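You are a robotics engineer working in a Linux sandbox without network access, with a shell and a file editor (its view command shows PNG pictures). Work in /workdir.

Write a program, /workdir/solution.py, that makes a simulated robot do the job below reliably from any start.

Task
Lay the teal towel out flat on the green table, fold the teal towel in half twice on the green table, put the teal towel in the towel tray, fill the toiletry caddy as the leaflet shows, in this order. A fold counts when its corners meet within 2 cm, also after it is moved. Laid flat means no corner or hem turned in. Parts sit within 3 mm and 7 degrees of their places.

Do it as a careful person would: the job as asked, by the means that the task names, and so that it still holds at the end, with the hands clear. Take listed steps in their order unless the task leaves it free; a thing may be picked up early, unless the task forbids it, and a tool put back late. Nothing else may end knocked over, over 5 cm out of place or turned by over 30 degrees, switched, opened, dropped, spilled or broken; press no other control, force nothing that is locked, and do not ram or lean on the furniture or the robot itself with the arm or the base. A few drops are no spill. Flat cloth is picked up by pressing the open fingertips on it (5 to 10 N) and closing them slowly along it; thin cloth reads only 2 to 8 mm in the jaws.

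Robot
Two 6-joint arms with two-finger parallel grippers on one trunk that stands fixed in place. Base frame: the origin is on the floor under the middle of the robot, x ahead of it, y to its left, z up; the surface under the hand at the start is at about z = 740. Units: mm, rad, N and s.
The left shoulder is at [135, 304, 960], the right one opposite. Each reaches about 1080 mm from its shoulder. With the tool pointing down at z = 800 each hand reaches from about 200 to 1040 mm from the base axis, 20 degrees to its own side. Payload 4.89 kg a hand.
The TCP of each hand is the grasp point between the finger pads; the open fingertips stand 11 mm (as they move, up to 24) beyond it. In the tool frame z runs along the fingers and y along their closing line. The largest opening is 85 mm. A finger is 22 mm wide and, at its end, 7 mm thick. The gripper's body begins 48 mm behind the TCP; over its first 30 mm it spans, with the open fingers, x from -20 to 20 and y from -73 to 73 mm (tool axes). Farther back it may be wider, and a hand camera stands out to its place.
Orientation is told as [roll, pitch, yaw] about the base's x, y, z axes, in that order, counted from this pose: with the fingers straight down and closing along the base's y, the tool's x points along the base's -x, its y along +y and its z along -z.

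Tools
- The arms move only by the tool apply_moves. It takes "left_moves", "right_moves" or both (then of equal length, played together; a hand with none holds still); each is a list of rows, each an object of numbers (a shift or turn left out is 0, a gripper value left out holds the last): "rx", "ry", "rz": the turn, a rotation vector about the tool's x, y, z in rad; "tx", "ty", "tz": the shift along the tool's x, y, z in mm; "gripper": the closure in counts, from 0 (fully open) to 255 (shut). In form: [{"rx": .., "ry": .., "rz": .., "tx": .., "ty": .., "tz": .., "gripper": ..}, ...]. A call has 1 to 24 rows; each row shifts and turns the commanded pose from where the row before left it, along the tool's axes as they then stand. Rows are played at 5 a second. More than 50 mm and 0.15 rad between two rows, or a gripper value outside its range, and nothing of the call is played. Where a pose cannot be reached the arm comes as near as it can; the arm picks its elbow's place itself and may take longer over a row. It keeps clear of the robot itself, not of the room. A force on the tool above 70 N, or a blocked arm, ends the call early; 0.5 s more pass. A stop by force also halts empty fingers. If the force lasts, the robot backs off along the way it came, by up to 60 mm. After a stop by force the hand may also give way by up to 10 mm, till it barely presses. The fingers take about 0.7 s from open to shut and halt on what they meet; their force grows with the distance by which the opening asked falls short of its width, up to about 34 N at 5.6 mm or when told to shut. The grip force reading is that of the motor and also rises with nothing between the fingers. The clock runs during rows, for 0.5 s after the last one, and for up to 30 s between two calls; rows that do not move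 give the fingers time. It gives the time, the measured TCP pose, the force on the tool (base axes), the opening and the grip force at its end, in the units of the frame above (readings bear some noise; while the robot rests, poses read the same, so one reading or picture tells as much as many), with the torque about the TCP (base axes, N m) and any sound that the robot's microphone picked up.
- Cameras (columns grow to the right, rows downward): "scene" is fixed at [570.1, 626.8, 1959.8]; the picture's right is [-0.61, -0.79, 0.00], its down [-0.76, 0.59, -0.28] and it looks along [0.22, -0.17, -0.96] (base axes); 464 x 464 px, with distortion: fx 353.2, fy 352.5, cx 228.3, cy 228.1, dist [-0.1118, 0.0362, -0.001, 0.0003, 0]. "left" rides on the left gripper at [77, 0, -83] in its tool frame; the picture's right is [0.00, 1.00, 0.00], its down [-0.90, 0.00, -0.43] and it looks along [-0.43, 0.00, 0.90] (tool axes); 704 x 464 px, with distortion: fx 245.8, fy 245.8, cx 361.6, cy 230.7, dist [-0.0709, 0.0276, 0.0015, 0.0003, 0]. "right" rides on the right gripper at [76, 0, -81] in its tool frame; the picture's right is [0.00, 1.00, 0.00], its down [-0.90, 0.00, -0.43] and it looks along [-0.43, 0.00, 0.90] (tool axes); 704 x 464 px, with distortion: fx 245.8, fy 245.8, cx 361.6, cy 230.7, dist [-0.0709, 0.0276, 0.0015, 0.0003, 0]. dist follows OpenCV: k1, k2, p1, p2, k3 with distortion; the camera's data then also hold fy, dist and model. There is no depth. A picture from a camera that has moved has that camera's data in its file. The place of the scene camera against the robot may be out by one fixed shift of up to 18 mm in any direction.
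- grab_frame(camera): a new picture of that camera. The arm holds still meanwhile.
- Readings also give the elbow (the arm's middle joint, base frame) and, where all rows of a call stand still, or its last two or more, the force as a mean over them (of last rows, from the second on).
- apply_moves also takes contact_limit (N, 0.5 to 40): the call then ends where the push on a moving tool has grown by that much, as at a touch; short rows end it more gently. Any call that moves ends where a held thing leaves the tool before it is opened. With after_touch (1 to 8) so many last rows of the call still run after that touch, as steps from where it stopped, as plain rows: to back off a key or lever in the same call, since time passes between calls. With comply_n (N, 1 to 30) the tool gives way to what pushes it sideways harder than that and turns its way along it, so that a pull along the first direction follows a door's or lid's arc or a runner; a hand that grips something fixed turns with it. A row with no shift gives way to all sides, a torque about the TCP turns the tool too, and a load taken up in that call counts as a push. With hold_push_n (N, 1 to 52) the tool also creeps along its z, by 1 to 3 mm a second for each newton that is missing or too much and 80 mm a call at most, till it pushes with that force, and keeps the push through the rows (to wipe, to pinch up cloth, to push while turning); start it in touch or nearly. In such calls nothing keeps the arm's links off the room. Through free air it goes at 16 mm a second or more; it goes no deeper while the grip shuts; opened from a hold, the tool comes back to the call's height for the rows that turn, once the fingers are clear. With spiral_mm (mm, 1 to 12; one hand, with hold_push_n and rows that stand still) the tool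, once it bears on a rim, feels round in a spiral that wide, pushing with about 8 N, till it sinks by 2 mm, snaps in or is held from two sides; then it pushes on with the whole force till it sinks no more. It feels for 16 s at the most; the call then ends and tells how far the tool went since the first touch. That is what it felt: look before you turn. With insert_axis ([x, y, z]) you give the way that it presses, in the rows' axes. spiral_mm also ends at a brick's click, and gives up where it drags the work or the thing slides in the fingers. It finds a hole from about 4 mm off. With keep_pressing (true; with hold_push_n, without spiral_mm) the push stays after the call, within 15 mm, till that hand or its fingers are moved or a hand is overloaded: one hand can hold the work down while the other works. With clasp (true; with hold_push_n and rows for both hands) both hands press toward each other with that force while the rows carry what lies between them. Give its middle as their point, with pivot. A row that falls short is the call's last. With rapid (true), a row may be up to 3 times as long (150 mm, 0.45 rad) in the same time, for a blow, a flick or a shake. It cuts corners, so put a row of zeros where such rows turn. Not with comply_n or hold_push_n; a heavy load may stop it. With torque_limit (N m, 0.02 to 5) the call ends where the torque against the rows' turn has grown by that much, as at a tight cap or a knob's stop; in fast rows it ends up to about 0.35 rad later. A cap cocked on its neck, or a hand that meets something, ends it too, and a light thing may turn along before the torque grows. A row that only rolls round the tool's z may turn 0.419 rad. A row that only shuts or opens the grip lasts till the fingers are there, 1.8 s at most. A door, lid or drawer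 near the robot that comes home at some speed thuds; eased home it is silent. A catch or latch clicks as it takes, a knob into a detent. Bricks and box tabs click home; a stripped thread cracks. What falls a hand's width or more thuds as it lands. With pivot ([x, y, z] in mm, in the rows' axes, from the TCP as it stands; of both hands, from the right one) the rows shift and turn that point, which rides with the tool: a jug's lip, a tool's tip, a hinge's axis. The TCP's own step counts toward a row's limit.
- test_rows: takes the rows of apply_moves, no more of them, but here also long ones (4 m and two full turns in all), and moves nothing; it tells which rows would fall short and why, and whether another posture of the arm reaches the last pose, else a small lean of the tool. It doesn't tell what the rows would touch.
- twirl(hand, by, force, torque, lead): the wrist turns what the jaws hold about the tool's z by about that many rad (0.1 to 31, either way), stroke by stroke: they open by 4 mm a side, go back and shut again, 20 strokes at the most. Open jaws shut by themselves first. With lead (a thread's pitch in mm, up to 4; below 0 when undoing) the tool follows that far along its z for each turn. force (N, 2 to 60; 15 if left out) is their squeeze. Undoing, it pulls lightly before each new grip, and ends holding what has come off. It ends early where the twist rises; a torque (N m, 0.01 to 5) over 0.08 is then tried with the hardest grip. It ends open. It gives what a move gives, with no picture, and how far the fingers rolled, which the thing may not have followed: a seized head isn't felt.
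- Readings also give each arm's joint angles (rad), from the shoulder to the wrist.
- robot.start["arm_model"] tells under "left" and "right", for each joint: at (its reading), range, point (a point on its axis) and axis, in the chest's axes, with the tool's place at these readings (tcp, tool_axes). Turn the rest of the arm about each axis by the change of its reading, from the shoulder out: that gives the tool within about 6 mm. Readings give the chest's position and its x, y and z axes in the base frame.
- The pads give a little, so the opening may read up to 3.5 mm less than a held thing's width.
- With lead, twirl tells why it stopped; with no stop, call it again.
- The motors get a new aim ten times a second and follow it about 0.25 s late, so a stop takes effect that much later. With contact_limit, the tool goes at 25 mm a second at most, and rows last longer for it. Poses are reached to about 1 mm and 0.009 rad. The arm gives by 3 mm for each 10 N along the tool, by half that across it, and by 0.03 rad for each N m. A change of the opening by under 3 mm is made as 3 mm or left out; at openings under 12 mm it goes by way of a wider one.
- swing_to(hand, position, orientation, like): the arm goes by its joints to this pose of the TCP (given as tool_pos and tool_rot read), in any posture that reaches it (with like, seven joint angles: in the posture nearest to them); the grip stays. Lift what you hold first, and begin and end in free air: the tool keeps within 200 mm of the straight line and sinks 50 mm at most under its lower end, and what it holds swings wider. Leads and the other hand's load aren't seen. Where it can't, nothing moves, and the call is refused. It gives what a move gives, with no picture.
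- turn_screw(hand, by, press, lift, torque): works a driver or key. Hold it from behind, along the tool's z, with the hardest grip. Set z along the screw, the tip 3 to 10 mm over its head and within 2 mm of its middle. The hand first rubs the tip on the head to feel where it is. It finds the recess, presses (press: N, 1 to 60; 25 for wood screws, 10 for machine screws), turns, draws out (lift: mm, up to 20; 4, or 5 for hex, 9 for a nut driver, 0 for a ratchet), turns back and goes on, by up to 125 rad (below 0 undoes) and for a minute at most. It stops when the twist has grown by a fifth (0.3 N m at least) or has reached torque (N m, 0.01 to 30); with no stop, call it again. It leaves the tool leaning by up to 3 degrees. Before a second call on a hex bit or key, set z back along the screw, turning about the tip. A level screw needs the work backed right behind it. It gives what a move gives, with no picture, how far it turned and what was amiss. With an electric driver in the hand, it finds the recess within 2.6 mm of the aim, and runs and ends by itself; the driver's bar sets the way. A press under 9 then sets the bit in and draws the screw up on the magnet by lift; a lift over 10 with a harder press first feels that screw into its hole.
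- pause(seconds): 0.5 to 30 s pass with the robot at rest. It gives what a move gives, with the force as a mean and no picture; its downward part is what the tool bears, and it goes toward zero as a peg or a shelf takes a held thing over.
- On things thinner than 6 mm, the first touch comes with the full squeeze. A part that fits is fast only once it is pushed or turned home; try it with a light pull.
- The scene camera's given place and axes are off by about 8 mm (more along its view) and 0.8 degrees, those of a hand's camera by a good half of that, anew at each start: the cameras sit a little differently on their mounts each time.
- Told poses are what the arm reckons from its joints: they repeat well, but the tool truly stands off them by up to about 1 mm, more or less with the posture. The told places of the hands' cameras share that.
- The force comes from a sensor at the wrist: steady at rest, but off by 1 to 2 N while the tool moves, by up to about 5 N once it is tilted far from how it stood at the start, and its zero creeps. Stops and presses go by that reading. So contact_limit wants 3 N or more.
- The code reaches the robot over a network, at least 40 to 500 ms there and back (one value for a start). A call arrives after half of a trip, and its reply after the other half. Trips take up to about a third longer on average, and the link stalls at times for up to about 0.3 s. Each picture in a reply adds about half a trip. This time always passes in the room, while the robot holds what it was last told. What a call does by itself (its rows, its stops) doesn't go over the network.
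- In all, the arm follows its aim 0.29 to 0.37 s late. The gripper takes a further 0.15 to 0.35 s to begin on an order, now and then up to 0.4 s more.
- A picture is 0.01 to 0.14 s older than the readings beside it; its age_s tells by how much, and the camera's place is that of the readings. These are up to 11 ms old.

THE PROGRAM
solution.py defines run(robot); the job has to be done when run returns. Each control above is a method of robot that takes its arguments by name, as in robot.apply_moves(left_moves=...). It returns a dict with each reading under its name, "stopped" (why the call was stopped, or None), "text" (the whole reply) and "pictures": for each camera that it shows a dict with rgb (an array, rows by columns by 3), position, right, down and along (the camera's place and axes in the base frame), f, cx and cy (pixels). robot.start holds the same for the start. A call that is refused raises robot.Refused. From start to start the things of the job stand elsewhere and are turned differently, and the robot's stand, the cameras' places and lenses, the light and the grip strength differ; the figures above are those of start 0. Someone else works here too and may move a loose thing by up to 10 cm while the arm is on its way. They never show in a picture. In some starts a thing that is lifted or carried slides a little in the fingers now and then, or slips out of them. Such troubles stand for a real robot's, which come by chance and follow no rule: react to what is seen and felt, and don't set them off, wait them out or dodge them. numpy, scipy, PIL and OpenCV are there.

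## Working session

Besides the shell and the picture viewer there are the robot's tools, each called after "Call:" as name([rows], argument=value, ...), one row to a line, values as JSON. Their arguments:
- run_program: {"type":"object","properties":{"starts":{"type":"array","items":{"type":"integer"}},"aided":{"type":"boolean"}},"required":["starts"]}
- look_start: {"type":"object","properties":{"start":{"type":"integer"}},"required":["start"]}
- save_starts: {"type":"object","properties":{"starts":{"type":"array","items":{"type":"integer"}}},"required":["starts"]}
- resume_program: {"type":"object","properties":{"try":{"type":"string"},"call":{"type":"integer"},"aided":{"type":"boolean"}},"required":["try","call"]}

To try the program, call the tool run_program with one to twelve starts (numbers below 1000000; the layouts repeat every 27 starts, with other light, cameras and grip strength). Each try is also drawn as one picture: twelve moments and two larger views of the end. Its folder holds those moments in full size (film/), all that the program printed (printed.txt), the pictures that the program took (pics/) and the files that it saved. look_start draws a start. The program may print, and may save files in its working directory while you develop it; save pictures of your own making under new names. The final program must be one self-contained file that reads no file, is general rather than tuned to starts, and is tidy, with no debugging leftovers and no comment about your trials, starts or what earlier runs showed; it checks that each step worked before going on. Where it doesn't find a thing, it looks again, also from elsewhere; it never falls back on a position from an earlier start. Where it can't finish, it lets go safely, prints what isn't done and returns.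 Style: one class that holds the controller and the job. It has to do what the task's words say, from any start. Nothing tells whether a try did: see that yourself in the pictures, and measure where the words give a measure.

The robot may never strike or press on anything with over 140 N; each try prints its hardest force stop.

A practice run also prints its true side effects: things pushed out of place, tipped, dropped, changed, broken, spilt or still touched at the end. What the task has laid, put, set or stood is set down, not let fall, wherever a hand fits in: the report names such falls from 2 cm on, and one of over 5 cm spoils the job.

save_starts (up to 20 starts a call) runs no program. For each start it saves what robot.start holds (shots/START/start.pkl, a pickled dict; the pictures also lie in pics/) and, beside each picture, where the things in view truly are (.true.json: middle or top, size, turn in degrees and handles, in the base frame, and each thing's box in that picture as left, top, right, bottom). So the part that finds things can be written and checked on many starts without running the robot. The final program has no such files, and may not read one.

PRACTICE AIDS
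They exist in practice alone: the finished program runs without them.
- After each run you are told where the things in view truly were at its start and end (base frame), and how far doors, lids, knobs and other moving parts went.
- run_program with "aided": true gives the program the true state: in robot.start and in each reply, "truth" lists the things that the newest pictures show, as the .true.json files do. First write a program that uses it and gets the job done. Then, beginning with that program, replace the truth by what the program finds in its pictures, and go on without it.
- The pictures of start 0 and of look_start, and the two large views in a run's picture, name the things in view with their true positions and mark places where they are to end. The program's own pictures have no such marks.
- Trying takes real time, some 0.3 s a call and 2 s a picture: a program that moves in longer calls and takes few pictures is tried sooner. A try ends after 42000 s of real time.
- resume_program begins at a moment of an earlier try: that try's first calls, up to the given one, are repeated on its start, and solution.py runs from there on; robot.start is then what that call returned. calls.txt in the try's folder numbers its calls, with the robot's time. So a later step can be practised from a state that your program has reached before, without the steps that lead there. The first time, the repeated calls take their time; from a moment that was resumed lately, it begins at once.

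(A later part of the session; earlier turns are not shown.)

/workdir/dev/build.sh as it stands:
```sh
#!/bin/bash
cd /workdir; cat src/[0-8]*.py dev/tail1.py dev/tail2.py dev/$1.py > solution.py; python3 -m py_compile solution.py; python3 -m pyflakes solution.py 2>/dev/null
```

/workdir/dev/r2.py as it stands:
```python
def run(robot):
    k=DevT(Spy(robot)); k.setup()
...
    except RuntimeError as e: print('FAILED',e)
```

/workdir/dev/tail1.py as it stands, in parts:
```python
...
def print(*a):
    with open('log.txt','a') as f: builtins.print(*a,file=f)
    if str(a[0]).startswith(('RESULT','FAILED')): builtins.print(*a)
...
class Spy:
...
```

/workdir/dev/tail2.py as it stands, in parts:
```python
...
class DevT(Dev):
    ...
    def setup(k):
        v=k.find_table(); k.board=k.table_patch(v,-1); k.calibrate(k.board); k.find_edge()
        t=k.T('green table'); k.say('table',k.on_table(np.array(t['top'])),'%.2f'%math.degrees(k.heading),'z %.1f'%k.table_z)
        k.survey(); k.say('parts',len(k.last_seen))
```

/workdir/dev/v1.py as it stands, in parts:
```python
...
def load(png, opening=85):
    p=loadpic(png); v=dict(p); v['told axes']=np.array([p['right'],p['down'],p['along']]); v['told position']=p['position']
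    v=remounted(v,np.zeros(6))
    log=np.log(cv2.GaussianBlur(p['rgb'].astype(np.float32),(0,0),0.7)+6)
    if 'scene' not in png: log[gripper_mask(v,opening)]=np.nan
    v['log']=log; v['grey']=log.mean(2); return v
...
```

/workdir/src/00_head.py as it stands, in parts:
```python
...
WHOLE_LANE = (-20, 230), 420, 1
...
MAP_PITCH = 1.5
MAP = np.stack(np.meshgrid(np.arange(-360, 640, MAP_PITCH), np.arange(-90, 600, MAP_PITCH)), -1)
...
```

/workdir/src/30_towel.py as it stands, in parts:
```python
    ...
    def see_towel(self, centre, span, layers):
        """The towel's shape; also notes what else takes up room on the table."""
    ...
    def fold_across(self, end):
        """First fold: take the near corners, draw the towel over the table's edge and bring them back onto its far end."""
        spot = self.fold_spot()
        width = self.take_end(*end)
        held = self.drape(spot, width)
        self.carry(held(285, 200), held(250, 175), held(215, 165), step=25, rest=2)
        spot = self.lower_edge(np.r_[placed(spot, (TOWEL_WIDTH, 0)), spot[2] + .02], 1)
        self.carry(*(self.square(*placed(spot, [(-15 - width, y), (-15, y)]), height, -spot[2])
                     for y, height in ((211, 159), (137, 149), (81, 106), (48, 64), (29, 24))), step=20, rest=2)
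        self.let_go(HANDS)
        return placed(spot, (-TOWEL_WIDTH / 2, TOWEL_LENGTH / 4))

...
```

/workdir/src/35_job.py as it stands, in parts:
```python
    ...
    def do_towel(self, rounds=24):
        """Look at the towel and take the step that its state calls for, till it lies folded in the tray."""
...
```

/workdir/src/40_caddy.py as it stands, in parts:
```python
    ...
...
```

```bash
        views = [self.look_at(self.world(self.board + np.multiply(offset, 1 + attempt / 2)), 320, turn)
                 for offset, turn in (((0, -50), -1.2), ((0, 0), .3), ((-60, 20), 1.9), ((110, 0), 1.0))[:3 + (attempt > 0)]]
        self.track_caddy(views)
        self.last_seen = {}
        for part in PARTS:
            found = part not in self.seated and self.find_part(views, part, self.world(self.board)[:2], 330 + 50 * attempt, attempt > 1)
            if found:
                self.last_seen[part] = found

    def rise(self, height=150):
        climb = self.table_z + height - self.pose('left')[0][2]
        if climb > 0:
            self.shift(['left'], climb * UP, rest=0)

    def circle(self, xy, count, height=150):
        """Pictures with the upright, open hand over one point, at evenly spread turns of the wrist."""
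        self.rise(height)
        position = raised(xy, self.table_z + height)
        first = math.copysign(PI - PI / count, posture('left', *self.pose('left'))[2])
        views = []
        for turn in np.linspace(first, -first, count):
            self.go(position, attitude(posture('left', position, TOOL_DOWN)[1] + turn), opening=85, rest=2)
            views.append(self.look())
        return views

    def inspect(self, part):
        """Find a part and look at it from all round; gives its pose, whether it lies, and the views."""
        for attempt in range(5):
            if part not in self.last_seen:
                self.survey(attempt)
            if part not in self.last_seen:
                continue
            pose, _ = self.last_seen.pop(part)
            views = self.circle(pose[:2], 4 if part in BOTTLES else 3)
            found = self.find_part(views, part, pose[:2], 50, attempt > 1)
            if found:
                self.last_seen[part] = found
                if norm(found[0][:2] - pose[:2]) < 15:
                    return (*found, views)
        raise RuntimeError(f'the {part.name} was not found')

    @staticmethod
    def label_facing(part, pose, views):
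        """The bearing of the pale label on a standing bottle."""
        around = np.radians(np.arange(360))
        heights = pose[2] - part.height + np.r_[24:42:2, 12:18:2, 48:54:2]
        surface = raised(np.tile(pose[:2] + BOTTLE_WIDTH / 2 * unit(around), (len(heights), 1, 1)), heights[:, None])
        pale, weights = [], []
        for view in views:
            tint = sample(view, view['tint'], surface)[..., :2]
            pale.append(norm(tint[:9].mean(0) - tint[9:].mean(0)))
            weights.append(np.maximum(np.cos(around - bearing(view['position'] - pose[:3])) - .45, 1e-3) ** 2 * np.isfinite(pale[-1]))
        pale = (np.nan_to_num(pale) * weights).sum(0) / (np.sum(weights, 0) + 1e-9)
        beyond = np.abs(wrap(around[:, None] - around)) - LABEL_HALF_ANGLE
        return around[(-np.sign(beyond) * (np.exp(-(beyond / .15) ** 2) + .1) @ pale).argmax()]

    # ------------------------------------------------------------ handling toiletries

    def gap_to_others(self, part, points, height):
        """The least gap between points and the things other than a part that reach over a height."""
        gaps = [outside(turned(points - at[:2], -at[3]), (90, 30) if lying else other.foot or other.top).min()
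                for other, (at, lying) in self.last_seen.items() if other is not part and at[2] + 15 * lying > height]
        gaps += [norm(points - self.place_of(other)).min() - other.top[0] / 2 for other in self.seated]
        if self.caddy[2] > height:
            gaps.append(outside(turned(points - self.caddy[:2], -self.caddy[3]), CADDY_SIZE).min())
        return min(gaps + [200])

    def free_place(self, part):
        """A clear place on the near part of the table, to stand a part on."""
        places = [(u, v) for u in range(-140, 0, 20) for v in (100, 150)]
        return self.world(max(places, key=lambda place: min(
            self.room(np.array(place)), self.gap_to_others(part, self.world([place])[:, :2], 0), 100) - place[1] / 10))[:2]

    def choose_yaws(self, part, pose, facing):
        """The tool's yaw for taking a part, and its yaw against the caddy for setting it down."""
        fingers = np.array([(x, y * (part.top[0] / 2 + 16)) for x in (-11, 0, 11) for y in (-1, 1)])
        plans = []
        for pick in (pose[3] + np.array([PI / 2, -PI / 2]) if len(part.top) == 2 else np.arange(0, 2 * PI, PI / 12)):
            room = min(self.gap_to_others(part, pose[:2] + turned(fingers, pick), pose[2] - part.hold - 3), 12)
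            if facing is None:
                puts = [PI / 2, -PI / 2] + [PI / 2 - .3, PI / 2 + .3] * (len(part.top) == 1)
            else:
                puts = [pick - facing - PI / 2]
            for put in puts:
                if self.can_turn_to(pose[:2], pick) and self.can_turn_to(self.place_of(part), self.caddy[3] + put):
                    plans.append((room - abs(wrap(put - PI / 2)) - .2 * abs(wrap(self.caddy[3] + put - pick)), pick, put))
        return max(plans)[1:]

    def settle(self, point, axes, drop):
        """Bring the point that lies a drop below the TCP to a place, as nearly as the arm can."""
        for _ in range(3):
            self.go(point - drop * axes[:, 2], axes, step=20, rest=2)
            position, now = self.pose('left')
            if norm((point - position - drop * now[:, 2])[:2]) < .35:
                break

    def take(self, part, pose, yaw):
        """Grip a standing part by its top; False if it has moved meanwhile or is not held."""
        width, axes = part.top[0], attitude(yaw)
        self.go(raised(pose[:2], self.pose('left')[0][2]), axes, opening=min(width + 16, 85), rest=0)
        self.settle(pose[:3] + 14 * UP, axes, fingertip(width))
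        again, agreement = fit_outline([self.look()], flat_model(*outline(part.top)), pose, (4, 4, .1, .1), (2, 1.2), far_side=True)
        if agreement < .35 or norm(again[:2] - pose[:2]) > 2.5:
            return False
        if not self.shift(['left'], -(14 + part.hold) * UP, step=5, contact_limit=6):
            return False
        self.set_fingers(['left'], width - 5)
        return self.holds(width)

    def holds(self, width):
        return width - 4 < self.opening('left') < width + 3 and self.reading['left_gripper_force'] > 5

    def release(self, width):
        self.set_fingers(['left'], min(width + 9, 85))
        self.shift(['left'], -22 * self.pose('left')[1][:, 2], step=8, rest=0)

    def seat(self, part, axes, drop):
        """Lower a held part into its place; True if it went all the way."""
        floor = self.caddy[2] - POCKET_DEPTH + part.seat

        def short():
            return self.pose('left')[0][2] - drop - floor > 4

        self.settle(raised(self.place_of(part), floor + 16), axes, drop)
        self.shift(['left'], -18 * UP, step=2, contact_limit=4)
        if short() and self.holds(part.top[0]):
            self.play({'left': [{}] * 3}, hold_push_n=8, spiral_mm=4)
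        return not short()

    def put_in(self, part):
        """One try at moving a part to its place in the caddy; what does not go in is stood on the table."""
        pose, lying, views = self.inspect(part)
        if lying:
            return self.stand_up(part, pose, views)
        width = part.top[0]
        pick, put = self.choose_yaws(part, pose, self.label_facing(part, pose, views) if part in BOTTLES else None)
        del self.last_seen[part]
        if not self.take(part, pose, pick):
            return self.release(width + 7)
        drop = self.pose('left')[0][2] - pose[2] + part.height
        height = self.table_z + 106 + drop
        self.go(raised(pose[:2], height), attitude(pick), step=25, rest=0)
        for offset in ((0, 0), (0, -30)):
            if not self.holds(width):
                break
            self.go(raised(self.place_of(part) + turned(offset, self.caddy[3]), height), attitude(self.caddy[3] + put), step=30, rest=2)
            if self.track_caddy([self.look(load=part)]) and self.holds(width):
                self.go(raised(self.place_of(part), height), attitude(self.caddy[3] + put), rest=0)
                if self.seat(part, attitude(self.caddy[3] + put), drop):
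                    self.seated.add(part)
                    return self.release(width)
                self.rise(height - self.table_z)
        if self.holds(width):
            self.set_down(self.free_place(part), self.pose('left')[1], drop * UP)
        self.release(width + 7)

    def set_down(self, xy, axes, over_foot):
        """Stand the held part on the table; over_foot leads from its foot to the TCP."""
        position = raised(xy, self.table_z) + over_foot
        self.move({'left': (position + 110 * UP, axes)}, {'left': (position + 14 * UP, axes)}, step=25)
        self.shift(['left'], -20 * UP, step=2, contact_limit=3.5)

    def stand_up(self, part, pose, views):
        """Take a lying bottle across its body and stand it on the table, the hand level and beyond the table's edge."""
        del self.last_seen[part]
        ends = [grid(pose[:2] + side * (BOTTLE_BODY / 2 + 8) * unit(pose[3]), 5, 1) for side in (1, -1)]
        cap = pose[3] + PI * np.argmax([share(views, ['white'], raised(end, pose[2] + 5)).mean() for end in ends])
        cap += next(aside for aside in (0, .1, -.1, .2, -.2, .3, -.3) if self.can_turn_to(pose[:2], cap + aside + PI))
        axes = attitude(cap + PI, -.15 * unit(cap))
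        middle = pose[:3] + raised(8 * unit(cap), 0)
        self.go(middle - 110 * axes[:, 2], axes, opening=56, rest=0)
        self.go(middle - 50 * axes[:, 2], axes)
        if self.go(middle - 14 * axes[:, 2], axes, step=5, contact_limit=6):
            self.set_fingers(['left'], BOTTLE_WIDTH - 5)
            self.rise(170)
        if not self.holds(BOTTLE_WIDTH):
            return self.release(47)
        place, toward = self.free_place(part), self.heading - PI / 2
        self.go(raised(place, self.table_z + 170), attitude(toward + PI), step=30, rest=0)
        axes = attitude(toward + PI, (PI / 2 - .15) * unit(toward))
        self.set_down(place, axes, (BOTTLE_BODY / 2 + 8) * UP - 14 * axes[:, 2])
        self.release(47)
        self.move({'left': (raised(place - 60 * unit(toward), self.table_z + 130), axes)},
                  {'left': (raised(place, self.table_z + 170), attitude(toward + PI))}, step=25, rest=0)
        self.last_seen[part] = np.r_[place, self.table_z + part.height, 0], False

    # ------------------------------------------------------------ the caddy's part of the job

    def misplaced(self):
        """The parts that are not to be seen in their places; the pot is judged by its lid."""
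        views = self.circle(self.caddy[:2], 4, 190)
        self.track_caddy(views)
        wrong = set()
        for part in self.seated:
            expected = np.r_[self.place_of(part), self.caddy[2] - POCKET_DEPTH + part.seat + part.height, self.caddy[3]]
            fitted, agreement = fit_outline(views, flat_model(*outline(part.top)), expected, (4, 4, 1, .1), (2, 1.2), far_side=True)
            covered = any(other.place == part.place and other.seat > part.seat for other in self.seated)
            if not covered and (agreement < .3 or norm(fitted[:2] - expected[:2]) > 4 or abs(fitted[2] - expected[2]) > 5):
                wrong.add(part)
        return wrong

    def do_caddy(self):
        """Put the parts in, in the leaflet's order, till all are seen in their places."""
        self.park('right')
        self.survey()
        for _ in range(3):
            for part in PARTS:
                for _ in range(5):
                    if part not in self.seated:
                        self.put_in(part)
                if part not in self.seated:
                    raise RuntimeError(f'the {part.name} did not go into its place')
            self.seated -= self.misplaced()
            if len(self.seated) == len(PARTS):
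                return
        raise RuntimeError('not all toiletries are in their places')

    # ------------------------------------------------------------ the whole job

    def get_bearings(self):
        self.board = self.table_patch(self.find_table(), -1)
        self.calibrate(self.board)
        self.find_edge()
        self.survey()

    def clear_away(self):
        """Set down what the hands still hold and take them back."""
        if self.heading is not None and any(map(self.has_cloth, HANDS)):
            self.put_down()
        elif self.reading['left_gripper_force'] > 5 and self.opening('left') < 62:
            self.shift(['left'], (self.table_z - self.pose('left')[0][2]) * UP, step=5, contact_limit=4)
            self.release(self.opening('left'))
        for hand in HANDS:
            self.park(hand)

    def work(self):
        steps = [('finding the table and the caddy', self.get_bearings),
                 ('laying out, folding and putting away the towel', self.do_towel),
                 ('filling the caddy', self.do_caddy)]
        try:
            while steps:
                steps[0][1]()
                steps.pop(0)
        except (RuntimeError, ValueError, self.robot.Refused) as failure:
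            print(f'Stopped: {failure}. Not done:', '; '.join(name for name, _ in steps))
        self.clear_away()
E
cat > src/90_run.py <<'E'


def run(robot):
    Housekeeper(robot).work()
E
python3 - <<'E'
p='/workdir/dev/tail2.py'; s=open(p).read()
s=s.replace("""    def take_tail(s,hang):
        r=super().take_tail(hang); s.tw('tail %s %s o%.1f |'%(r,fmt(s.tip('right')),s.opening('right'))); return r""","""    def take_tail(s,h,hang):
        try: super().take_tail(h,hang)
        finally: s.tw('tail %s %s o%.1f |'%(h,fmt(s.tip(h)),s.opening(h)))
    def slide(s,*a):
        s.tw(' preslide'); super().slide(*a); s.tw(' slid')
    def lower_edge(s,*a):
        r=super().lower_edge(*a); s.say('  lower',r*[1,1,57.3]); return r
    def take_side(s,*a):
        r=super().take_side(*a); s.tw(' side inset %.0f l%s o%.1f'%(r,fmt(s.tip('left')),s.opening('left'))); return r
    def label_facing(s,part,pose,views):
        r=super().label_facing(part,pose,views); t=s.T(part.name); s.say('  label err',t and '%.0f'%wrap(math.degrees(r)+90-t['yaw'],360)); return r
    def misplaced(s):
        r=super().misplaced(); print('RESULT misplaced',[p.name for p in r],'t%d'%s.robot.time); s.report(); return r""")
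open(p,'w').write(s)
p='/workdir/dev/labels.py'; s=open(p).read(); s=s.replace("lambda c,v:","lambda c,v,l=None:"); open(p,'w').write(s)
p='/workdir/dev/mock.py'; s=open(p).read()
i=s.index("    views=[]")
s=s[:i]+'''    k.look=lambda c='left',load=None:{'position':k.pose(c)[0]+k.pose(c)[1]@(77,0,-83),'tint':None}
    S.share=lambda v,c,p:(norm(p[...,:2]-p[0,len(p[0])//2,:2])<15).astype(float)
    tails=[360,250,150]
    class Cur:
        n=0
    def smp(v,im,p):
        Cur.n+=1; h=tails[min((Cur.n-1)//2,2)]
        return -((p[...,2]>740+h+norm(p[...,:2]-p[0,len(p[0])//2,:2]))&(norm(p[...,:2]-p[0,len(p[0])//2,:2])<50)).astype(float)[...,None]
    S.sample=smp
    def near(views,point,within,layers=1):
        if within==80: s=rect(point[0],point[1],200,100); return k.rectangle(s)[0],s
        if within==30: s=rect(point[0],point[1]-203,295,203); return k.rectangle(s)[1],s
        s=rect(point[0]-200,point[1],200,100); return k.rectangle(s)[2],s
    k.corner_near=near
    t=T['towel tray inside']; k.find_tray=lambda:(k.overview(np.array((300,210)),380) and k.on_table(np.array(t['top'])),math.radians(wrap(45-t['yaw'],180)))
    def srect(sp,a,b): return trace(outside(turned(MAP-placed(sp,(a/2,b/2)),-sp[2]),(a,b))<0)
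    k.overview(np.array((-20,230)))
    k.open_out(rect(-80,125,200,150),16); k.withdraw(); k.overview(np.array((-20,230)))
    s=srect(fs,295,410); e=k.free_end(s); k.spread(k.take_end(*e)); k.withdraw(); k.overview(np.array((-20,230)))
    print('   lane',k.lane_edge(),'room',k.room(s.line).min().round(),k.room(srect(fo,295,205).line).min().round()); assert k.is_flat(s)
    b=k.fold_across(e); k.withdraw(); k.overview(b,330)
    b=k.fold_along(srect(fo,295,205)); k.withdraw(); k.overview(b,260)
    k.put_in_tray(rect(b[0]-102,b[1]-74,205,147)); k.overview(k.tray[0],300)
    k.pinch({'left':outward('left',k.world((0,200)))}); k.go(*outward('left',k.world((-80,200),640))); k.put_down()
    c=T['toiletry caddy']; k.caddy=np.r_[c['centre'][:2],769,math.radians(c['yaw'])]; k.holds=lambda w:True
    k.park('right'); k.circle(k.world((-480,150))[:2],4)
    for a in np.arange(0,6.28,.8):
        k.last_seen[PARTS[0]]=0; k.stand_up(PARTS[0],np.r_[k.world((-485,45),15),a],[])
    print('   time',int(k.robot.t))
'''
s=s.replace("st<250","st<170")
open(p,'w').write(s)
E
cat > dev/r2.py <<'E'
def run(robot):
    k=DevT(Spy(robot)); k.setup()
    try: k.do_towel(7); print('RESULT done t%d'%k.robot.time)
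    except RuntimeError as e: print('FAILED',e)
E
dev/build.sh r2; python3 dev/mock.py 0 2 1 22 16 2>&1 | cut -c1-150
```

```text
0 flat [-197.   46.    0.] fold [-209.   14.    0.]
   lane -197.0 room 24.0 12.0
   reach left 169 -0.67 [('stand_up', 1289)] [-486.   34.] 37
   reach left 168 -0.67 [('set_fingers', 401), ('stand_up', 1290)] [-485.   35.] 28
   time 670
2 flat [-197.   28.    0.] fold [-197.   14.    0.]
   lane -197.0 room 24.0 24.0
   time 667
1 flat [-209.   46.    0.] fold [-212.   14.    0.]
   lane -197.0 room 12.0 9.0
   time 671
22 flat [-167.    81.4   -6.9] fold [-209.   14.    0.]
   lane -173.0 room 21.0 12.0
   reach left 169 -0.67 [('stand_up', 1289)] [-486.   34.] 37
   reach left 168 -0.67 [('set_fingers', 401), ('stand_up', 1290)] [-485.   35.] 28
   time 674
16 flat [-197.   28.    0.] fold [-155.   14.    0.]
   lane -197.0 room 24.0 22.0
   time 669
```

```bash
cd /workdir; sed -i 's/\[(-15 - width, y), (-15, y)\]/[(-13 - width, y), (-13, y)]/' src/30_towel.py
cat > dev/mk.py <<'E'
import sys,pickle
key=lambda n: round(sum(pickle.load(open(f'/workdir/shots/{n}/start.pkl','rb'))['left_tool_pos']),1)
caddy=[key(n) for n in sys.argv[2:]]
open('/workdir/dev/r4.py','w').write(f'''def run(robot):
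    k=DevT(Spy(robot)); k.setup()
    try:
        if any(abs(sum(robot.start['left_tool_pos'])-c)<.4 for c in {caddy}):
            sh=k.see_towel(*WHOLE_LANE); k.taken|=cv2.fillPoly(np.zeros(k.taken.shape,np.uint8),[((sh.line-MAP[0,0])/MAP_PITCH).astype(np.int32)],1)>0
            k.do_caddy()
        else: k.do_towel({sys.argv[1]})
        print('RESULT done t%d'%k.robot.time)
    except RuntimeError as e: print('FAILED',e)
''')
print(caddy)
E
python3 dev/mk.py 6 5 20 26 12 9; python3 - <<'E'
import pickle
print([round(sum(pickle.load(open(f'/workdir/shots/{n}/start.pkl','rb'))['left_tool_pos']),1) for n in (1,2,13,22,16,15)])
E
dev/build.sh r4
```

```text
[1984.6, 1826.3, 2145.9, 1995.2, 1858.9]
[2103.2, 2017.9, 2044.1, 1961.3, 2067.0, 1973.3]
```

Call:
run_program(starts=[1,2,13,22,16,15,5,20,26,12,9], aided=true)

```text
start 1: the program ran to its end; ended at 735 s after 246 calls; force stops 0; side effects: none; picture: runs/029_start1/film.png
truly, at the start (base frame, mm): teal towel middle [851.0, 278.0, 765.0], its own corners [[964.0, 280.0, 743.0], [827.0, 225.0, 742.0], [810.0, 155.0, 750.0], [864.0, 405.0, 777.0]], 26% lying open; green table top [993.0, 138.0, 740.0], turned -135.0 degrees; towel tray inside top [1042.0, 469.0, 746.0], turned -111.0 degrees; toiletry caddy middle [656.0, -51.0, 759.0], turned -134.0 degrees; shampoo bottle middle [670.0, 107.0, 787.0], turned -135.0 degrees; conditioner bottle middle [558.0, -5.0, 787.0], turned -135.0 degrees; shower gel bottle middle [600.0, 67.0, 787.0], turned 122.0 degrees; body lotion bottle middle [506.0, 14.0, 787.0], turned 58.0 degrees; soap dish middle [620.0, 156.0, 759.0], turned -135.0 degrees; lavender soap middle [571.0, 206.0, 758.0], turned -135.0 degrees; cotton bud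 pot middle [554.0, 105.0, 774.0], turned 158.0 degrees; pot lid middle [515.0, 150.0, 757.0], turned -135.0 degrees; lip balm tin middle [453.0, 126.0, 760.0], turned 142.0 degrees; toiletries board middle [615.0, 50.0, 744.0], turned -135.0 degrees
truly, at the end (base frame, mm): teal towel middle [828.0, 226.0, 743.0], its own corners [[1076.0, 180.0, 751.0], [792.0, 476.0, 743.0], [576.0, 272.0, 748.0], [864.0, -27.0, 748.0]], 100% lying open; green table top [993.0, 138.0, 740.0], turned -135.0 degrees; towel tray inside top [1042.0, 469.0, 746.0], turned -111.0 degrees; toiletry caddy middle [656.0, -51.0, 759.0], turned -134.0 degrees; shampoo bottle middle [670.0, 107.0, 787.0], turned -135.0 degrees; conditioner bottle middle [558.0, -5.0, 787.0], turned -135.0 degrees; shower gel bottle middle [600.0, 67.0, 787.0], turned 122.0 degrees; body lotion bottle middle [506.0, 14.0, 787.0], turned 58.0 degrees; soap dish middle [620.0, 156.0, 759.0], turned -135.0 degrees; lavender soap middle [571.0, 206.0, 758.0], turned -135.0 degrees; cotton bud pot middle [554.0, 105.0, 774.0], turned 158.0 degrees; pot lid middle [515.0, 150.0, 757.0], turned -135.0 degrees; lip balm tin middle [453.0, 126.0, 760.0], turned 142.0 degrees; toiletries board middle [615.0, 50.0, 744.0], turned -135.0 degrees; caddy leaflet middle [1140.0, -88.0, 873.0], turned -136.0 degrees; towel tray middle [1042.0, 469.0, 754.0], turned -111.0 degrees
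FAILED the towel does not lie folded in its tray

start 2: the program ran to its end; ended at 657 s after 263 calls; force stops 0; side effects: none; picture: runs/029_start2/film.png
truly, at the start (base frame, mm): teal towel middle [887.0, 243.0, 764.0], its own corners [[1000.0, 244.0, 743.0], [863.0, 190.0, 742.0], [845.0, 120.0, 749.0], [907.0, 394.0, 746.0]], 26% lying open; green table top [1029.0, 103.0, 740.0], turned -135.0 degrees; towel tray inside top [1074.0, 487.0, 746.0], turned -141.0 degrees; toiletry caddy middle [668.0, -135.0, 759.0], turned 63.0 degrees; shampoo bottle middle [705.0, 72.0, 787.0], turned -135.0 degrees; conditioner bottle middle [749.0, 25.0, 787.0], turned -22.0 degrees; shower gel bottle middle [649.0, 16.0, 787.0], turned -135.0 degrees; body lotion bottle middle [561.0, 10.0, 787.0], turned 180.0 degrees; soap dish middle [655.0, 121.0, 759.0], turned -135.0 degrees; lavender soap middle [606.0, 171.0, 758.0], turned -135.0 degrees; cotton bud pot middle [600.0, 65.0, 774.0], turned -135.0 degrees; pot lid middle [537.0, 123.0, 757.0], turned -161.0 degrees; lip balm tin middle [470.0, 59.0, 760.0], turned 90.0 degrees; toiletries board middle [651.0, 14.0, 744.0], turned -135.0 degrees
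truly, at the end (base frame, mm): teal towel middle [788.0, 273.0, 746.0], its own corners [[820.0, 450.0, 743.0], [821.0, 448.0, 749.0], [617.0, 238.0, 749.0], [613.0, 238.0, 743.0]], 51% lying open; green table top [1029.0, 103.0, 740.0], turned -135.0 degrees; towel tray inside top [1074.0, 487.0, 746.0], turned -141.0 degrees; toiletry caddy middle [668.0, -135.0, 759.0], turned 63.0 degrees; shampoo bottle middle [705.0, 72.0, 787.0], turned -135.0 degrees; conditioner bottle middle [749.0, 25.0, 787.0], turned -22.0 degrees; shower gel bottle middle [649.0, 16.0, 787.0], turned -135.0 degrees; soap dish middle [651.0, 119.0, 759.0], turned -140.0 degrees; lavender soap middle [606.0, 171.0, 758.0], turned -135.0 degrees; cotton bud pot middle [600.0, 65.0, 774.0], turned -135.0 degrees; pot lid middle [537.0, 123.0, 757.0], turned -161.0 degrees; lip balm tin middle [470.0, 59.0, 760.0], turned 90.0 degrees; toiletries board middle [651.0, 14.0, 744.0], turned -135.0 degrees; towel tray middle [1074.0, 487.0, 754.0], turned -141.0 degrees
RESULT flat t622
FAILED the towel does not lie folded in its tray

start 13: the program ran to its end; ended at 1004 s after 349 calls; force stops 0; side effects: none; picture: runs/029_start13/film.png
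truly, at the start (base frame, mm): teal towel middle [816.0, 455.0, 764.0], its own corners [[929.0, 456.0, 743.0], [792.0, 402.0, 742.0], [774.0, 332.0, 749.0], [836.0, 606.0, 746.0]], 26% lying open; green table top [958.0, 315.0, 740.0], turned -135.0 degrees; towel tray inside top [1056.0, 699.0, 746.0], turned -130.0 degrees; toiletry caddy middle [656.0, 150.0, 759.0], turned -135.0 degrees; shampoo bottle middle [634.0, 284.0, 787.0], turned -135.0 degrees; conditioner bottle middle [426.0, 168.0, 755.0], turned -54.0 degrees; shower gel bottle middle [578.0, 228.0, 787.0], turned -135.0 degrees; body lotion bottle middle [543.0, 182.0, 787.0], turned 100.0 degrees; soap dish middle [585.0, 333.0, 759.0], turned -135.0 degrees; lavender soap middle [535.0, 383.0, 758.0], turned -135.0 degrees; cotton bud pot middle [529.0, 277.0, 774.0], turned -135.0 degrees; pot lid middle [474.0, 338.0, 757.0], turned -75.0 degrees; lip balm tin middle [431.0, 257.0, 760.0], turned 171.0 degrees; toiletries board middle [580.0, 226.0, 744.0], turned -135.0 degrees
truly, at the end (base frame, mm): teal towel middle [816.0, 453.0, 755.0], its own corners [[745.0, 384.0, 745.0], [822.0, 501.0, 742.0], [651.0, 490.0, 755.0], [973.0, 308.0, 756.0]], 33% lying open; green table top [958.0, 315.0, 740.0], turned -135.0 degrees; towel tray inside top [1056.0, 699.0, 746.0], turned -130.0 degrees; toiletry caddy middle [656.0, 150.0, 759.0], turned -135.0 degrees; shampoo bottle middle [634.0, 284.0, 787.0], turned -135.0 degrees; conditioner bottle middle [426.0, 168.0, 755.0], turned -54.0 degrees; shower gel bottle middle [578.0, 228.0, 787.0], turned -135.0 degrees; body lotion bottle middle [543.0, 182.0, 787.0], turned 100.0 degrees; soap dish middle [585.0, 333.0, 759.0], turned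 -135.0 degrees; lavender soap middle [535.0, 383.0, 758.0], turned -135.0 degrees; cotton bud pot middle [529.0, 277.0, 774.0], turned -135.0 degrees; pot lid middle [474.0, 338.0, 757.0], turned -75.0 degrees; lip balm tin middle [431.0, 257.0, 760.0], turned 171.0 degrees; toiletries board middle [580.0, 226.0, 744.0], turned -135.0 degrees; caddy leaflet middle [1084.0, 135.0, 873.0], turned -136.0 degrees; towel tray middle [1056.0, 699.0, 754.0], turned -130.0 degrees
FAILED the towel does not lie folded in its tray

start 22: the program ran to its end; ended at 751 s after 286 calls; force stops 0; side effects: none; picture: runs/029_start22/film.png
truly, at the start (base frame, mm): teal towel middle [816.0, 455.0, 764.0], its own corners [[929.0, 456.0, 743.0], [792.0, 402.0, 742.0], [774.0, 332.0, 749.0], [836.0, 606.0, 746.0]], 26% lying open; green table top [958.0, 315.0, 740.0], turned -135.0 degrees; towel tray inside top [1060.0, 661.0, 746.0], turned -118.0 degrees; toiletry caddy middle [714.0, 178.0, 759.0], turned 64.0 degrees; shampoo bottle middle [634.0, 284.0, 787.0], turned -135.0 degrees; conditioner bottle middle [543.0, 116.0, 787.0], turned -21.0 degrees; shower gel bottle middle [578.0, 228.0, 787.0], turned -135.0 degrees; body lotion bottle middle [491.0, 226.0, 787.0], turned -167.0 degrees; soap dish middle [585.0, 333.0, 759.0], turned -135.0 degrees; lavender soap middle [525.0, 383.0, 758.0], turned 160.0 degrees; cotton bud pot middle [529.0, 277.0, 774.0], turned -135.0 degrees; pot lid middle [479.0, 327.0, 757.0], turned -135.0 degrees; lip balm tin middle [454.0, 272.0, 760.0], turned -59.0 degrees; toiletries board middle [580.0, 226.0, 744.0], turned -135.0 degrees
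truly, at the end (base frame, mm): teal towel middle [792.0, 407.0, 760.0], its own corners [[763.0, 434.0, 781.0], [690.0, 433.0, 743.0], [752.0, 483.0, 743.0], [937.0, 329.0, 750.0]], 27% lying open; green table top [958.0, 315.0, 740.0], turned -135.0 degrees; towel tray inside top [1060.0, 661.0, 746.0], turned -118.0 degrees; toiletry caddy middle [714.0, 178.0, 759.0], turned 64.0 degrees; shampoo bottle middle [635.0, 284.0, 787.0], turned -135.0 degrees; conditioner bottle middle [543.0, 116.0, 787.0], turned -21.0 degrees; shower gel bottle middle [581.0, 231.0, 787.0], turned -136.0 degrees; body lotion bottle middle [492.0, 226.0, 787.0], turned -167.0 degrees; soap dish middle [585.0, 333.0, 759.0], turned -135.0 degrees; lavender soap middle [526.0, 383.0, 758.0], turned 160.0 degrees; cotton bud pot middle [529.0, 277.0, 774.0], turned -135.0 degrees; pot lid middle [480.0, 327.0, 757.0], turned -135.0 degrees; lip balm tin middle [454.0, 272.0, 760.0], turned -59.0 degrees; toiletries board middle [580.0, 227.0, 744.0], turned -135.0 degrees; caddy leaflet middle [1151.0, 168.0, 873.0], turned -130.0 degrees; towel tray middle [1060.0, 661.0, 754.0], turned -118.0 degrees
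FAILED the towel does not lie folded in its tray

start 16: the program ran to its end; ended at 406 s after 164 calls; force stops 0; side effects: none; picture: runs/029_start16/film.png
truly, at the start (base frame, mm): teal towel middle [887.0, 243.0, 764.0], its own corners [[1000.0, 244.0, 743.0], [863.0, 190.0, 742.0], [845.0, 120.0, 749.0], [907.0, 394.0, 746.0]], 26% lying open; green table top [1029.0, 103.0, 740.0], turned -135.0 degrees; towel tray inside top [1111.0, 481.0, 746.0], turned -115.0 degrees; toiletry caddy middle [679.0, -137.0, 759.0], turned -140.0 degrees; shampoo bottle middle [655.0, 110.0, 787.0], turned 79.0 degrees; conditioner bottle middle [623.0, -23.0, 787.0], turned -148.0 degrees; shower gel bottle middle [789.0, -22.0, 787.0], turned -44.0 degrees; body lotion bottle middle [518.0, -4.0, 787.0], turned -161.0 degrees; soap dish middle [600.0, 60.0, 759.0], turned 53.0 degrees; lavender soap middle [606.0, 171.0, 758.0], turned -135.0 degrees; cotton bud pot middle [729.0, 11.0, 774.0], turned 41.0 degrees; pot lid middle [535.0, 110.0, 757.0], turned -161.0 degrees; lip balm tin middle [494.0, 59.0, 760.0], turned -135.0 degrees; toiletries board middle [651.0, 14.0, 744.0], turned -135.0 degrees
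truly, at the end (base frame, mm): teal towel middle [933.0, 143.0, 753.0], its own corners [[948.0, 293.0, 743.0], [985.0, 255.0, 743.0], [1052.0, 137.0, 785.0], [1043.0, 156.0, 772.0]], 34% lying open; green table top [1029.0, 103.0, 740.0], turned -135.0 degrees; towel tray inside top [1111.0, 481.0, 746.0], turned -115.0 degrees; toiletry caddy middle [679.0, -137.0, 759.0], turned -140.0 degrees; shampoo bottle middle [655.0, 110.0, 787.0], turned 79.0 degrees; conditioner bottle middle [623.0, -23.0, 787.0], turned -148.0 degrees; shower gel bottle middle [789.0, -22.0, 787.0], turned -44.0 degrees; body lotion bottle middle [518.0, -4.0, 787.0], turned -161.0 degrees; soap dish middle [600.0, 60.0, 759.0], turned 53.0 degrees; lavender soap middle [606.0, 171.0, 758.0], turned -135.0 degrees; cotton bud pot middle [729.0, 11.0, 774.0], turned 41.0 degrees; pot lid middle [535.0, 110.0, 757.0], turned -161.0 degrees; lip balm tin middle [494.0, 59.0, 760.0], turned -135.0 degrees; toiletries board middle [651.0, 14.0, 744.0], turned -135.0 degrees; towel tray middle [1111.0, 481.0, 754.0], turned -115.0 degrees
RESULT flat t239
RESULT fold1 True box(210,303) t289 top-bottom [[6.0, -2.0], [-1.0, 1.0]]
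RESULT fold1 False box(213,237) t371 top-bottom [[-6.0, 16.0], [0.0, 52.0]]
RESULT fold1 False box(210,234) t376 top-bottom [[-6.0, 16.0], [0.0, 52.0]]
FAILED the towel does not lie folded in its tray

start 15: the program ran to its end; ended at 542 s after 210 calls; force stops 0; side effects: none; picture: runs/029_start15/film.png
truly, at the start (base frame, mm): teal towel middle [887.0, 242.0, 764.0], its own corners [[1000.0, 244.0, 743.0], [863.0, 189.0, 742.0], [845.0, 120.0, 749.0], [907.0, 394.0, 746.0]], 26% lying open; green table top [1029.0, 103.0, 740.0], turned -135.0 degrees; towel tray inside top [1115.0, 445.0, 746.0], turned -162.0 degrees; toiletry caddy middle [763.0, -48.0, 759.0], turned -145.0 degrees; shampoo bottle middle [685.0, 39.0, 787.0], turned 114.0 degrees; conditioner bottle middle [578.0, -52.0, 787.0], turned -107.0 degrees; shower gel bottle middle [625.0, -13.0, 787.0], turned 1.0 degrees; body lotion bottle middle [549.0, 31.0, 787.0], turned -157.0 degrees; soap dish middle [649.0, 116.0, 759.0], turned -137.0 degrees; lavender soap middle [582.0, 155.0, 758.0], turned 118.0 degrees; cotton bud pot middle [591.0, 62.0, 774.0], turned -137.0 degrees; pot lid middle [543.0, 113.0, 757.0], turned -137.0 degrees; lip balm tin middle [485.0, 59.0, 760.0], turned -137.0 degrees; toiletries board middle [640.0, 9.0, 744.0], turned -137.0 degrees
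truly, at the end (base frame, mm): teal towel middle [875.0, 215.0, 745.0], its own corners [[739.0, 330.0, 743.0], [935.0, -29.0, 743.0], [1121.0, 188.0, 748.0], [805.0, 454.0, 743.0]], 83% lying open; green table top [1029.0, 103.0, 740.0], turned -135.0 degrees; towel tray inside top [1115.0, 445.0, 746.0], turned -162.0 degrees; toiletry caddy middle [763.0, -48.0, 759.0], turned -145.0 degrees; shampoo bottle middle [685.0, 39.0, 787.0], turned 114.0 degrees; conditioner bottle middle [593.0, -42.0, 764.0], turned -85.0 degrees; shower gel bottle middle [625.0, -13.0, 787.0], turned 0.0 degrees; body lotion bottle middle [549.0, 31.0, 787.0], turned -157.0 degrees; soap dish middle [649.0, 116.0, 759.0], turned -137.0 degrees; lavender soap middle [582.0, 155.0, 758.0], turned 118.0 degrees; cotton bud pot middle [591.0, 62.0, 774.0], turned -137.0 degrees; pot lid middle [543.0, 113.0, 757.0], turned -137.0 degrees; lip balm tin middle [485.0, 59.0, 760.0], turned -137.0 degrees; toiletries board middle [640.0, 9.0, 744.0], turned -137.0 degrees; caddy leaflet middle [1159.0, -79.0, 873.0], turned -138.0 degrees; towel tray middle [1115.0, 445.0, 754.0], turned -162.0 degrees
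RESULT flat t242
RESULT fold1 True box(207,304) t290 top-bottom [[8.0, 8.0], [-1.0, 4.0]]
RESULT fold1 False box(203,219) t374 top-bottom [[6.0, -87.0], [3.0, -17.0]]
RESULT fold1 False box(202,216) t379 top-bottom [[6.0, -87.0], [3.0, -17.0]]
FAILED the towel does not lie folded in its tray

start 5: the program ran to its end; ended at 494 s after 276 calls; force stops 0; side effects: none; picture: runs/029_start5/film.png
truly, at the start (base frame, mm): teal towel middle [887.0, 242.0, 764.0], its own corners [[1000.0, 244.0, 743.0], [863.0, 189.0, 742.0], [845.0, 120.0, 749.0], [907.0, 394.0, 746.0]], 26% lying open; green table top [1029.0, 103.0, 740.0], turned -135.0 degrees; towel tray inside top [1095.0, 444.0, 746.0], turned -165.0 degrees; toiletry caddy middle [727.0, -62.0, 759.0], turned -135.0 degrees; shampoo bottle middle [658.0, 7.0, 787.0], turned -121.0 degrees; conditioner bottle middle [612.0, -31.0, 787.0], turned -45.0 degrees; shower gel bottle middle [531.0, -77.0, 755.0], turned 135.0 degrees; body lotion bottle middle [544.0, 9.0, 787.0], turned -135.0 degrees; soap dish middle [655.0, 121.0, 759.0], turned -135.0 degrees; lavender soap middle [591.0, 157.0, 758.0], turned -45.0 degrees; cotton bud pot middle [594.0, 41.0, 774.0], turned -24.0 degrees; pot lid middle [533.0, 129.0, 757.0], turned -48.0 degrees; lip balm tin middle [484.0, 61.0, 760.0], turned -81.0 degrees; toiletries board middle [651.0, 14.0, 744.0], turned -135.0 degrees
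truly, at the end (base frame, mm): teal towel middle [887.0, 242.0, 764.0], its own corners [[1000.0, 244.0, 743.0], [863.0, 189.0, 742.0], [845.0, 120.0, 749.0], [907.0, 394.0, 746.0]], 26% lying open; green table top [1029.0, 103.0, 740.0], turned -135.0 degrees; towel tray inside top [1095.0, 444.0, 746.0], turned -165.0 degrees; toiletry caddy middle [727.0, -62.0, 759.0], turned -135.0 degrees; shampoo bottle middle [802.0, -36.0, 797.0], turned -136.0 degrees; conditioner bottle middle [769.0, -70.0, 797.0], turned -137.0 degrees; shower gel bottle middle [735.0, -105.0, 797.0], turned -137.0 degrees; body lotion bottle middle [700.0, -139.0, 797.0], turned -134.0 degrees; soap dish middle [751.0, -1.0, 769.0], turned -135.0 degrees; lavender soap middle [751.0, 0.0, 781.0], turned -134.0 degrees; cotton bud pot middle [698.0, -54.0, 784.0], turned -23.0 degrees; pot lid middle [697.0, -53.0, 810.0], turned -94.0 degrees; lip balm tin middle [657.0, -95.0, 770.0], turned -81.0 degrees; toiletries board middle [651.0, 14.0, 744.0], turned -135.0 degrees; caddy leaflet middle [1143.0, -139.0, 873.0], turned -147.0 degrees
RESULT misplaced [] t493
RESULT done t493

start 20: the program ran to its end; ended at 730 s after 374 calls; force stops 0; side effects: none; picture: runs/029_start20/film.png
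truly, at the start (base frame, mm): teal towel middle [887.0, 243.0, 764.0], its own corners [[1000.0, 244.0, 743.0], [863.0, 190.0, 742.0], [845.0, 120.0, 750.0], [903.0, 384.0, 761.0]], 26% lying open; green table top [1029.0, 103.0, 740.0], turned -135.0 degrees; towel tray inside top [1095.0, 436.0, 746.0], turned -113.0 degrees; toiletry caddy middle [721.0, -70.0, 759.0], turned -137.0 degrees; shampoo bottle middle [703.0, 64.0, 787.0], turned -137.0 degrees; conditioner bottle middle [588.0, -44.0, 787.0], turned -137.0 degrees; shower gel bottle middle [416.0, 26.0, 755.0], turned 132.0 degrees; body lotion bottle middle [523.0, -12.0, 787.0], turned -132.0 degrees; soap dish middle [655.0, 115.0, 759.0], turned -137.0 degrees; lavender soap middle [669.0, 18.0, 758.0], turned -62.0 degrees; cotton bud pot middle [598.0, 61.0, 774.0], turned -137.0 degrees; pot lid middle [550.0, 112.0, 757.0], turned -137.0 degrees; lip balm tin middle [518.0, 63.0, 760.0], turned -165.0 degrees; toiletries board middle [647.0, 9.0, 744.0], turned -137.0 degrees
truly, at the end (base frame, mm): teal towel middle [887.0, 243.0, 764.0], its own corners [[1000.0, 244.0, 743.0], [863.0, 190.0, 742.0], [845.0, 120.0, 750.0], [903.0, 384.0, 761.0]], 26% lying open; green table top [1029.0, 103.0, 740.0], turned -135.0 degrees; towel tray inside top [1095.0, 436.0, 746.0], turned -113.0 degrees; toiletry caddy middle [721.0, -70.0, 759.0], turned -137.0 degrees; shampoo bottle middle [798.0, -46.0, 797.0], turned -137.0 degrees; conditioner bottle middle [763.0, -79.0, 797.0], turned -137.0 degrees; shower gel bottle middle [728.0, -111.0, 797.0], turned -138.0 degrees; body lotion bottle middle [693.0, -144.0, 797.0], turned -138.0 degrees; soap dish middle [747.0, -10.0, 769.0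], turned -136.0 degrees; lavender soap middle [701.0, 14.0, 770.0], turned -72.0 degrees; cotton bud pot middle [693.0, -60.0, 784.0], turned -139.0 degrees; pot lid middle [693.0, -61.0, 810.0], turned -137.0 degrees; lip balm tin middle [650.0, -100.0, 770.0], turned -125.0 degrees; toiletries board middle [647.0, 9.0, 744.0], turned -137.0 degrees; caddy leaflet middle [1148.0, -93.0, 873.0], turned -131.0 degrees
FAILED the soap did not go into its place

start 26: the program ran to its end; ended at 626 s after 326 calls; force stops 0; side effects: none; picture: runs/029_start26/film.png
truly, at the start (base frame, mm): teal towel middle [816.0, 455.0, 764.0], its own corners [[929.0, 457.0, 743.0], [792.0, 402.0, 742.0], [774.0, 332.0, 749.0], [836.0, 606.0, 746.0]], 26% lying open; green table top [958.0, 315.0, 740.0], turned -135.0 degrees; towel tray inside top [1080.0, 692.0, 746.0], turned -143.0 degrees; toiletry caddy middle [656.0, 150.0, 759.0], turned -135.0 degrees; shampoo bottle middle [634.0, 284.0, 787.0], turned -135.0 degrees; conditioner bottle middle [495.0, 97.0, 755.0], turned -37.0 degrees; shower gel bottle middle [578.0, 228.0, 787.0], turned -135.0 degrees; body lotion bottle middle [462.0, 205.0, 787.0], turned 77.0 degrees; soap dish middle [585.0, 333.0, 759.0], turned -135.0 degrees; lavender soap middle [535.0, 383.0, 758.0], turned -135.0 degrees; cotton bud pot middle [486.0, 341.0, 774.0], turned 41.0 degrees; pot lid middle [443.0, 298.0, 757.0], turned 148.0 degrees; lip balm tin middle [414.0, 238.0, 760.0], turned 131.0 degrees; toiletries board middle [580.0, 226.0, 744.0], turned -135.0 degrees
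truly, at the end (base frame, mm): teal towel middle [816.0, 455.0, 764.0], its own corners [[929.0, 457.0, 743.0], [792.0, 402.0, 742.0], [774.0, 332.0, 749.0], [836.0, 606.0, 746.0]], 26% lying open; green table top [958.0, 315.0, 740.0], turned -135.0 degrees; towel tray inside top [1080.0, 692.0, 746.0], turned -143.0 degrees; toiletry caddy middle [655.0, 148.0, 759.0], turned -141.0 degrees; shampoo bottle middle [733.0, 168.0, 797.0], turned -133.0 degrees; conditioner bottle middle [696.0, 137.0, 797.0], turned -141.0 degrees; shower gel bottle middle [659.0, 106.0, 797.0], turned -141.0 degrees; body lotion bottle middle [622.0, 76.0, 797.0], turned -141.0 degrees; soap dish middle [684.0, 207.0, 769.0], turned -140.0 degrees; lavender soap middle [684.0, 208.0, 781.0], turned -140.0 degrees; cotton bud pot middle [627.0, 161.0, 784.0], turned 41.0 degrees; pot lid middle [627.0, 161.0, 810.0], turned 142.0 degrees; lip balm tin middle [582.0, 124.0, 770.0], turned 111.0 degrees; toiletries board middle [580.0, 226.0, 744.0], turned -135.0 degrees; caddy leaflet middle [1096.0, 114.0, 873.0], turned -131.0 degrees
RESULT misplaced [] t625
RESULT done t625

start 12: the program ran to its end; ended at 575 s after 271 calls; force stops 0; side effects: none; picture: runs/029_start12/film.png
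truly, at the start (base frame, mm): teal towel middle [851.0, 278.0, 764.0], its own corners [[964.0, 280.0, 743.0], [827.0, 225.0, 742.0], [810.0, 155.0, 749.0], [872.0, 429.0, 746.0]], 26% lying open; green table top [993.0, 138.0, 740.0], turned -135.0 degrees; towel tray inside top [1104.0, 468.0, 746.0], turned -163.0 degrees; toiletry caddy middle [726.0, 9.0, 759.0], turned 47.0 degrees; shampoo bottle middle [670.0, 107.0, 787.0], turned -135.0 degrees; conditioner bottle middle [578.0, -52.0, 787.0], turned -100.0 degrees; shower gel bottle middle [614.0, 51.0, 787.0], turned -135.0 degrees; body lotion bottle middle [507.0, 21.0, 787.0], turned 30.0 degrees; soap dish middle [620.0, 156.0, 759.0], turned -135.0 degrees; lavender soap middle [571.0, 206.0, 758.0], turned -135.0 degrees; cotton bud pot middle [564.0, 100.0, 774.0], turned -135.0 degrees; pot lid middle [515.0, 150.0, 757.0], turned -135.0 degrees; lip balm tin middle [463.0, 105.0, 760.0], turned 67.0 degrees; toiletries board middle [615.0, 49.0, 744.0], turned -135.0 degrees
truly, at the end (base frame, mm): teal towel middle [851.0, 278.0, 764.0], its own corners [[964.0, 280.0, 743.0], [827.0, 225.0, 742.0], [810.0, 155.0, 749.0], [872.0, 429.0, 746.0]], 26% lying open; green table top [993.0, 138.0, 740.0], turned -135.0 degrees; towel tray inside top [1104.0, 468.0, 746.0], turned -163.0 degrees; toiletry caddy middle [723.0, 17.0, 759.0], turned 42.0 degrees; shampoo bottle middle [646.0, -6.0, 797.0], turned 52.0 degrees; conditioner bottle middle [682.0, 26.0, 797.0], turned 47.0 degrees; shower gel bottle middle [718.0, 58.0, 797.0], turned 42.0 degrees; body lotion bottle middle [753.0, 90.0, 797.0], turned 46.0 degrees; soap dish middle [697.0, -43.0, 769.0], turned -138.0 degrees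; lavender soap middle [696.0, -43.0, 781.0], turned -138.0 degrees; cotton bud pot middle [752.0, 6.0, 784.0], turned -138.0 degrees; pot lid middle [751.0, 5.0, 810.0], turned -138.0 degrees; lip balm tin middle [794.0, 44.0, 770.0], turned 69.0 degrees; toiletries board middle [615.0, 49.0, 744.0], turned -135.0 degrees; caddy leaflet middle [1132.0, -100.0, 873.0], turned -145.0 degrees
RESULT misplaced [] t574
RESULT done t574

start 9: the program ran to its end; ended at 651 s after 306 calls; force stops 0; side effects: none; picture: runs/029_start9/film.png
truly, at the start (base frame, mm): teal towel middle [851.0, 349.0, 764.0], its own corners [[964.0, 350.0, 743.0], [827.0, 296.0, 742.0], [810.0, 226.0, 749.0], [872.0, 500.0, 746.0]], 26% lying open; green table top [993.0, 209.0, 740.0], turned -135.0 degrees; towel tray inside top [1063.0, 575.0, 746.0], turned -137.0 degrees; toiletry caddy middle [670.0, -3.0, 759.0], turned 135.0 degrees; shampoo bottle middle [670.0, 178.0, 787.0], turned -135.0 degrees; conditioner bottle middle [430.0, 167.0, 787.0], turned -70.0 degrees; shower gel bottle middle [614.0, 122.0, 787.0], turned -135.0 degrees; body lotion bottle middle [518.0, 103.0, 787.0], turned -35.0 degrees; soap dish middle [620.0, 227.0, 759.0], turned -135.0 degrees; lavender soap middle [571.0, 277.0, 758.0], turned -135.0 degrees; cotton bud pot middle [564.0, 171.0, 774.0], turned -135.0 degrees; pot lid middle [506.0, 235.0, 757.0], turned 156.0 degrees; lip balm tin middle [465.0, 124.0, 760.0], turned 33.0 degrees; toiletries board middle [615.0, 120.0, 744.0], turned -135.0 degrees
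truly, at the end (base frame, mm): teal towel middle [851.0, 349.0, 764.0], its own corners [[964.0, 350.0, 743.0], [827.0, 296.0, 742.0], [810.0, 226.0, 749.0], [872.0, 500.0, 746.0]], 26% lying open; green table top [993.0, 209.0, 740.0], turned -135.0 degrees; towel tray inside top [1063.0, 575.0, 746.0], turned -137.0 degrees; toiletry caddy middle [671.0, -4.0, 759.0], turned 127.0 degrees; shampoo bottle middle [685.0, -82.0, 797.0], turned 127.0 degrees; conditioner bottle middle [657.0, -44.0, 797.0], turned 136.0 degrees; shower gel bottle middle [629.0, -5.0, 797.0], turned 127.0 degrees; body lotion bottle middle [599.0, 32.0, 797.0], turned 121.0 degrees; soap dish middle [728.0, -35.0, 769.0], turned 128.0 degrees; lavender soap middle [728.0, -35.0, 781.0], turned -52.0 degrees; cotton bud pot middle [685.0, 24.0, 784.0], turned -133.0 degrees; pot lid middle [685.0, 24.0, 810.0], turned 162.0 degrees; lip balm tin middle [649.0, 70.0, 770.0], turned 26.0 degrees; toiletries board middle [615.0, 120.0, 744.0], turned -135.0 degrees; caddy leaflet middle [1095.0, -46.0, 873.0], turned -141.0 degrees
RESULT misplaced [] t650
RESULT done t650
```

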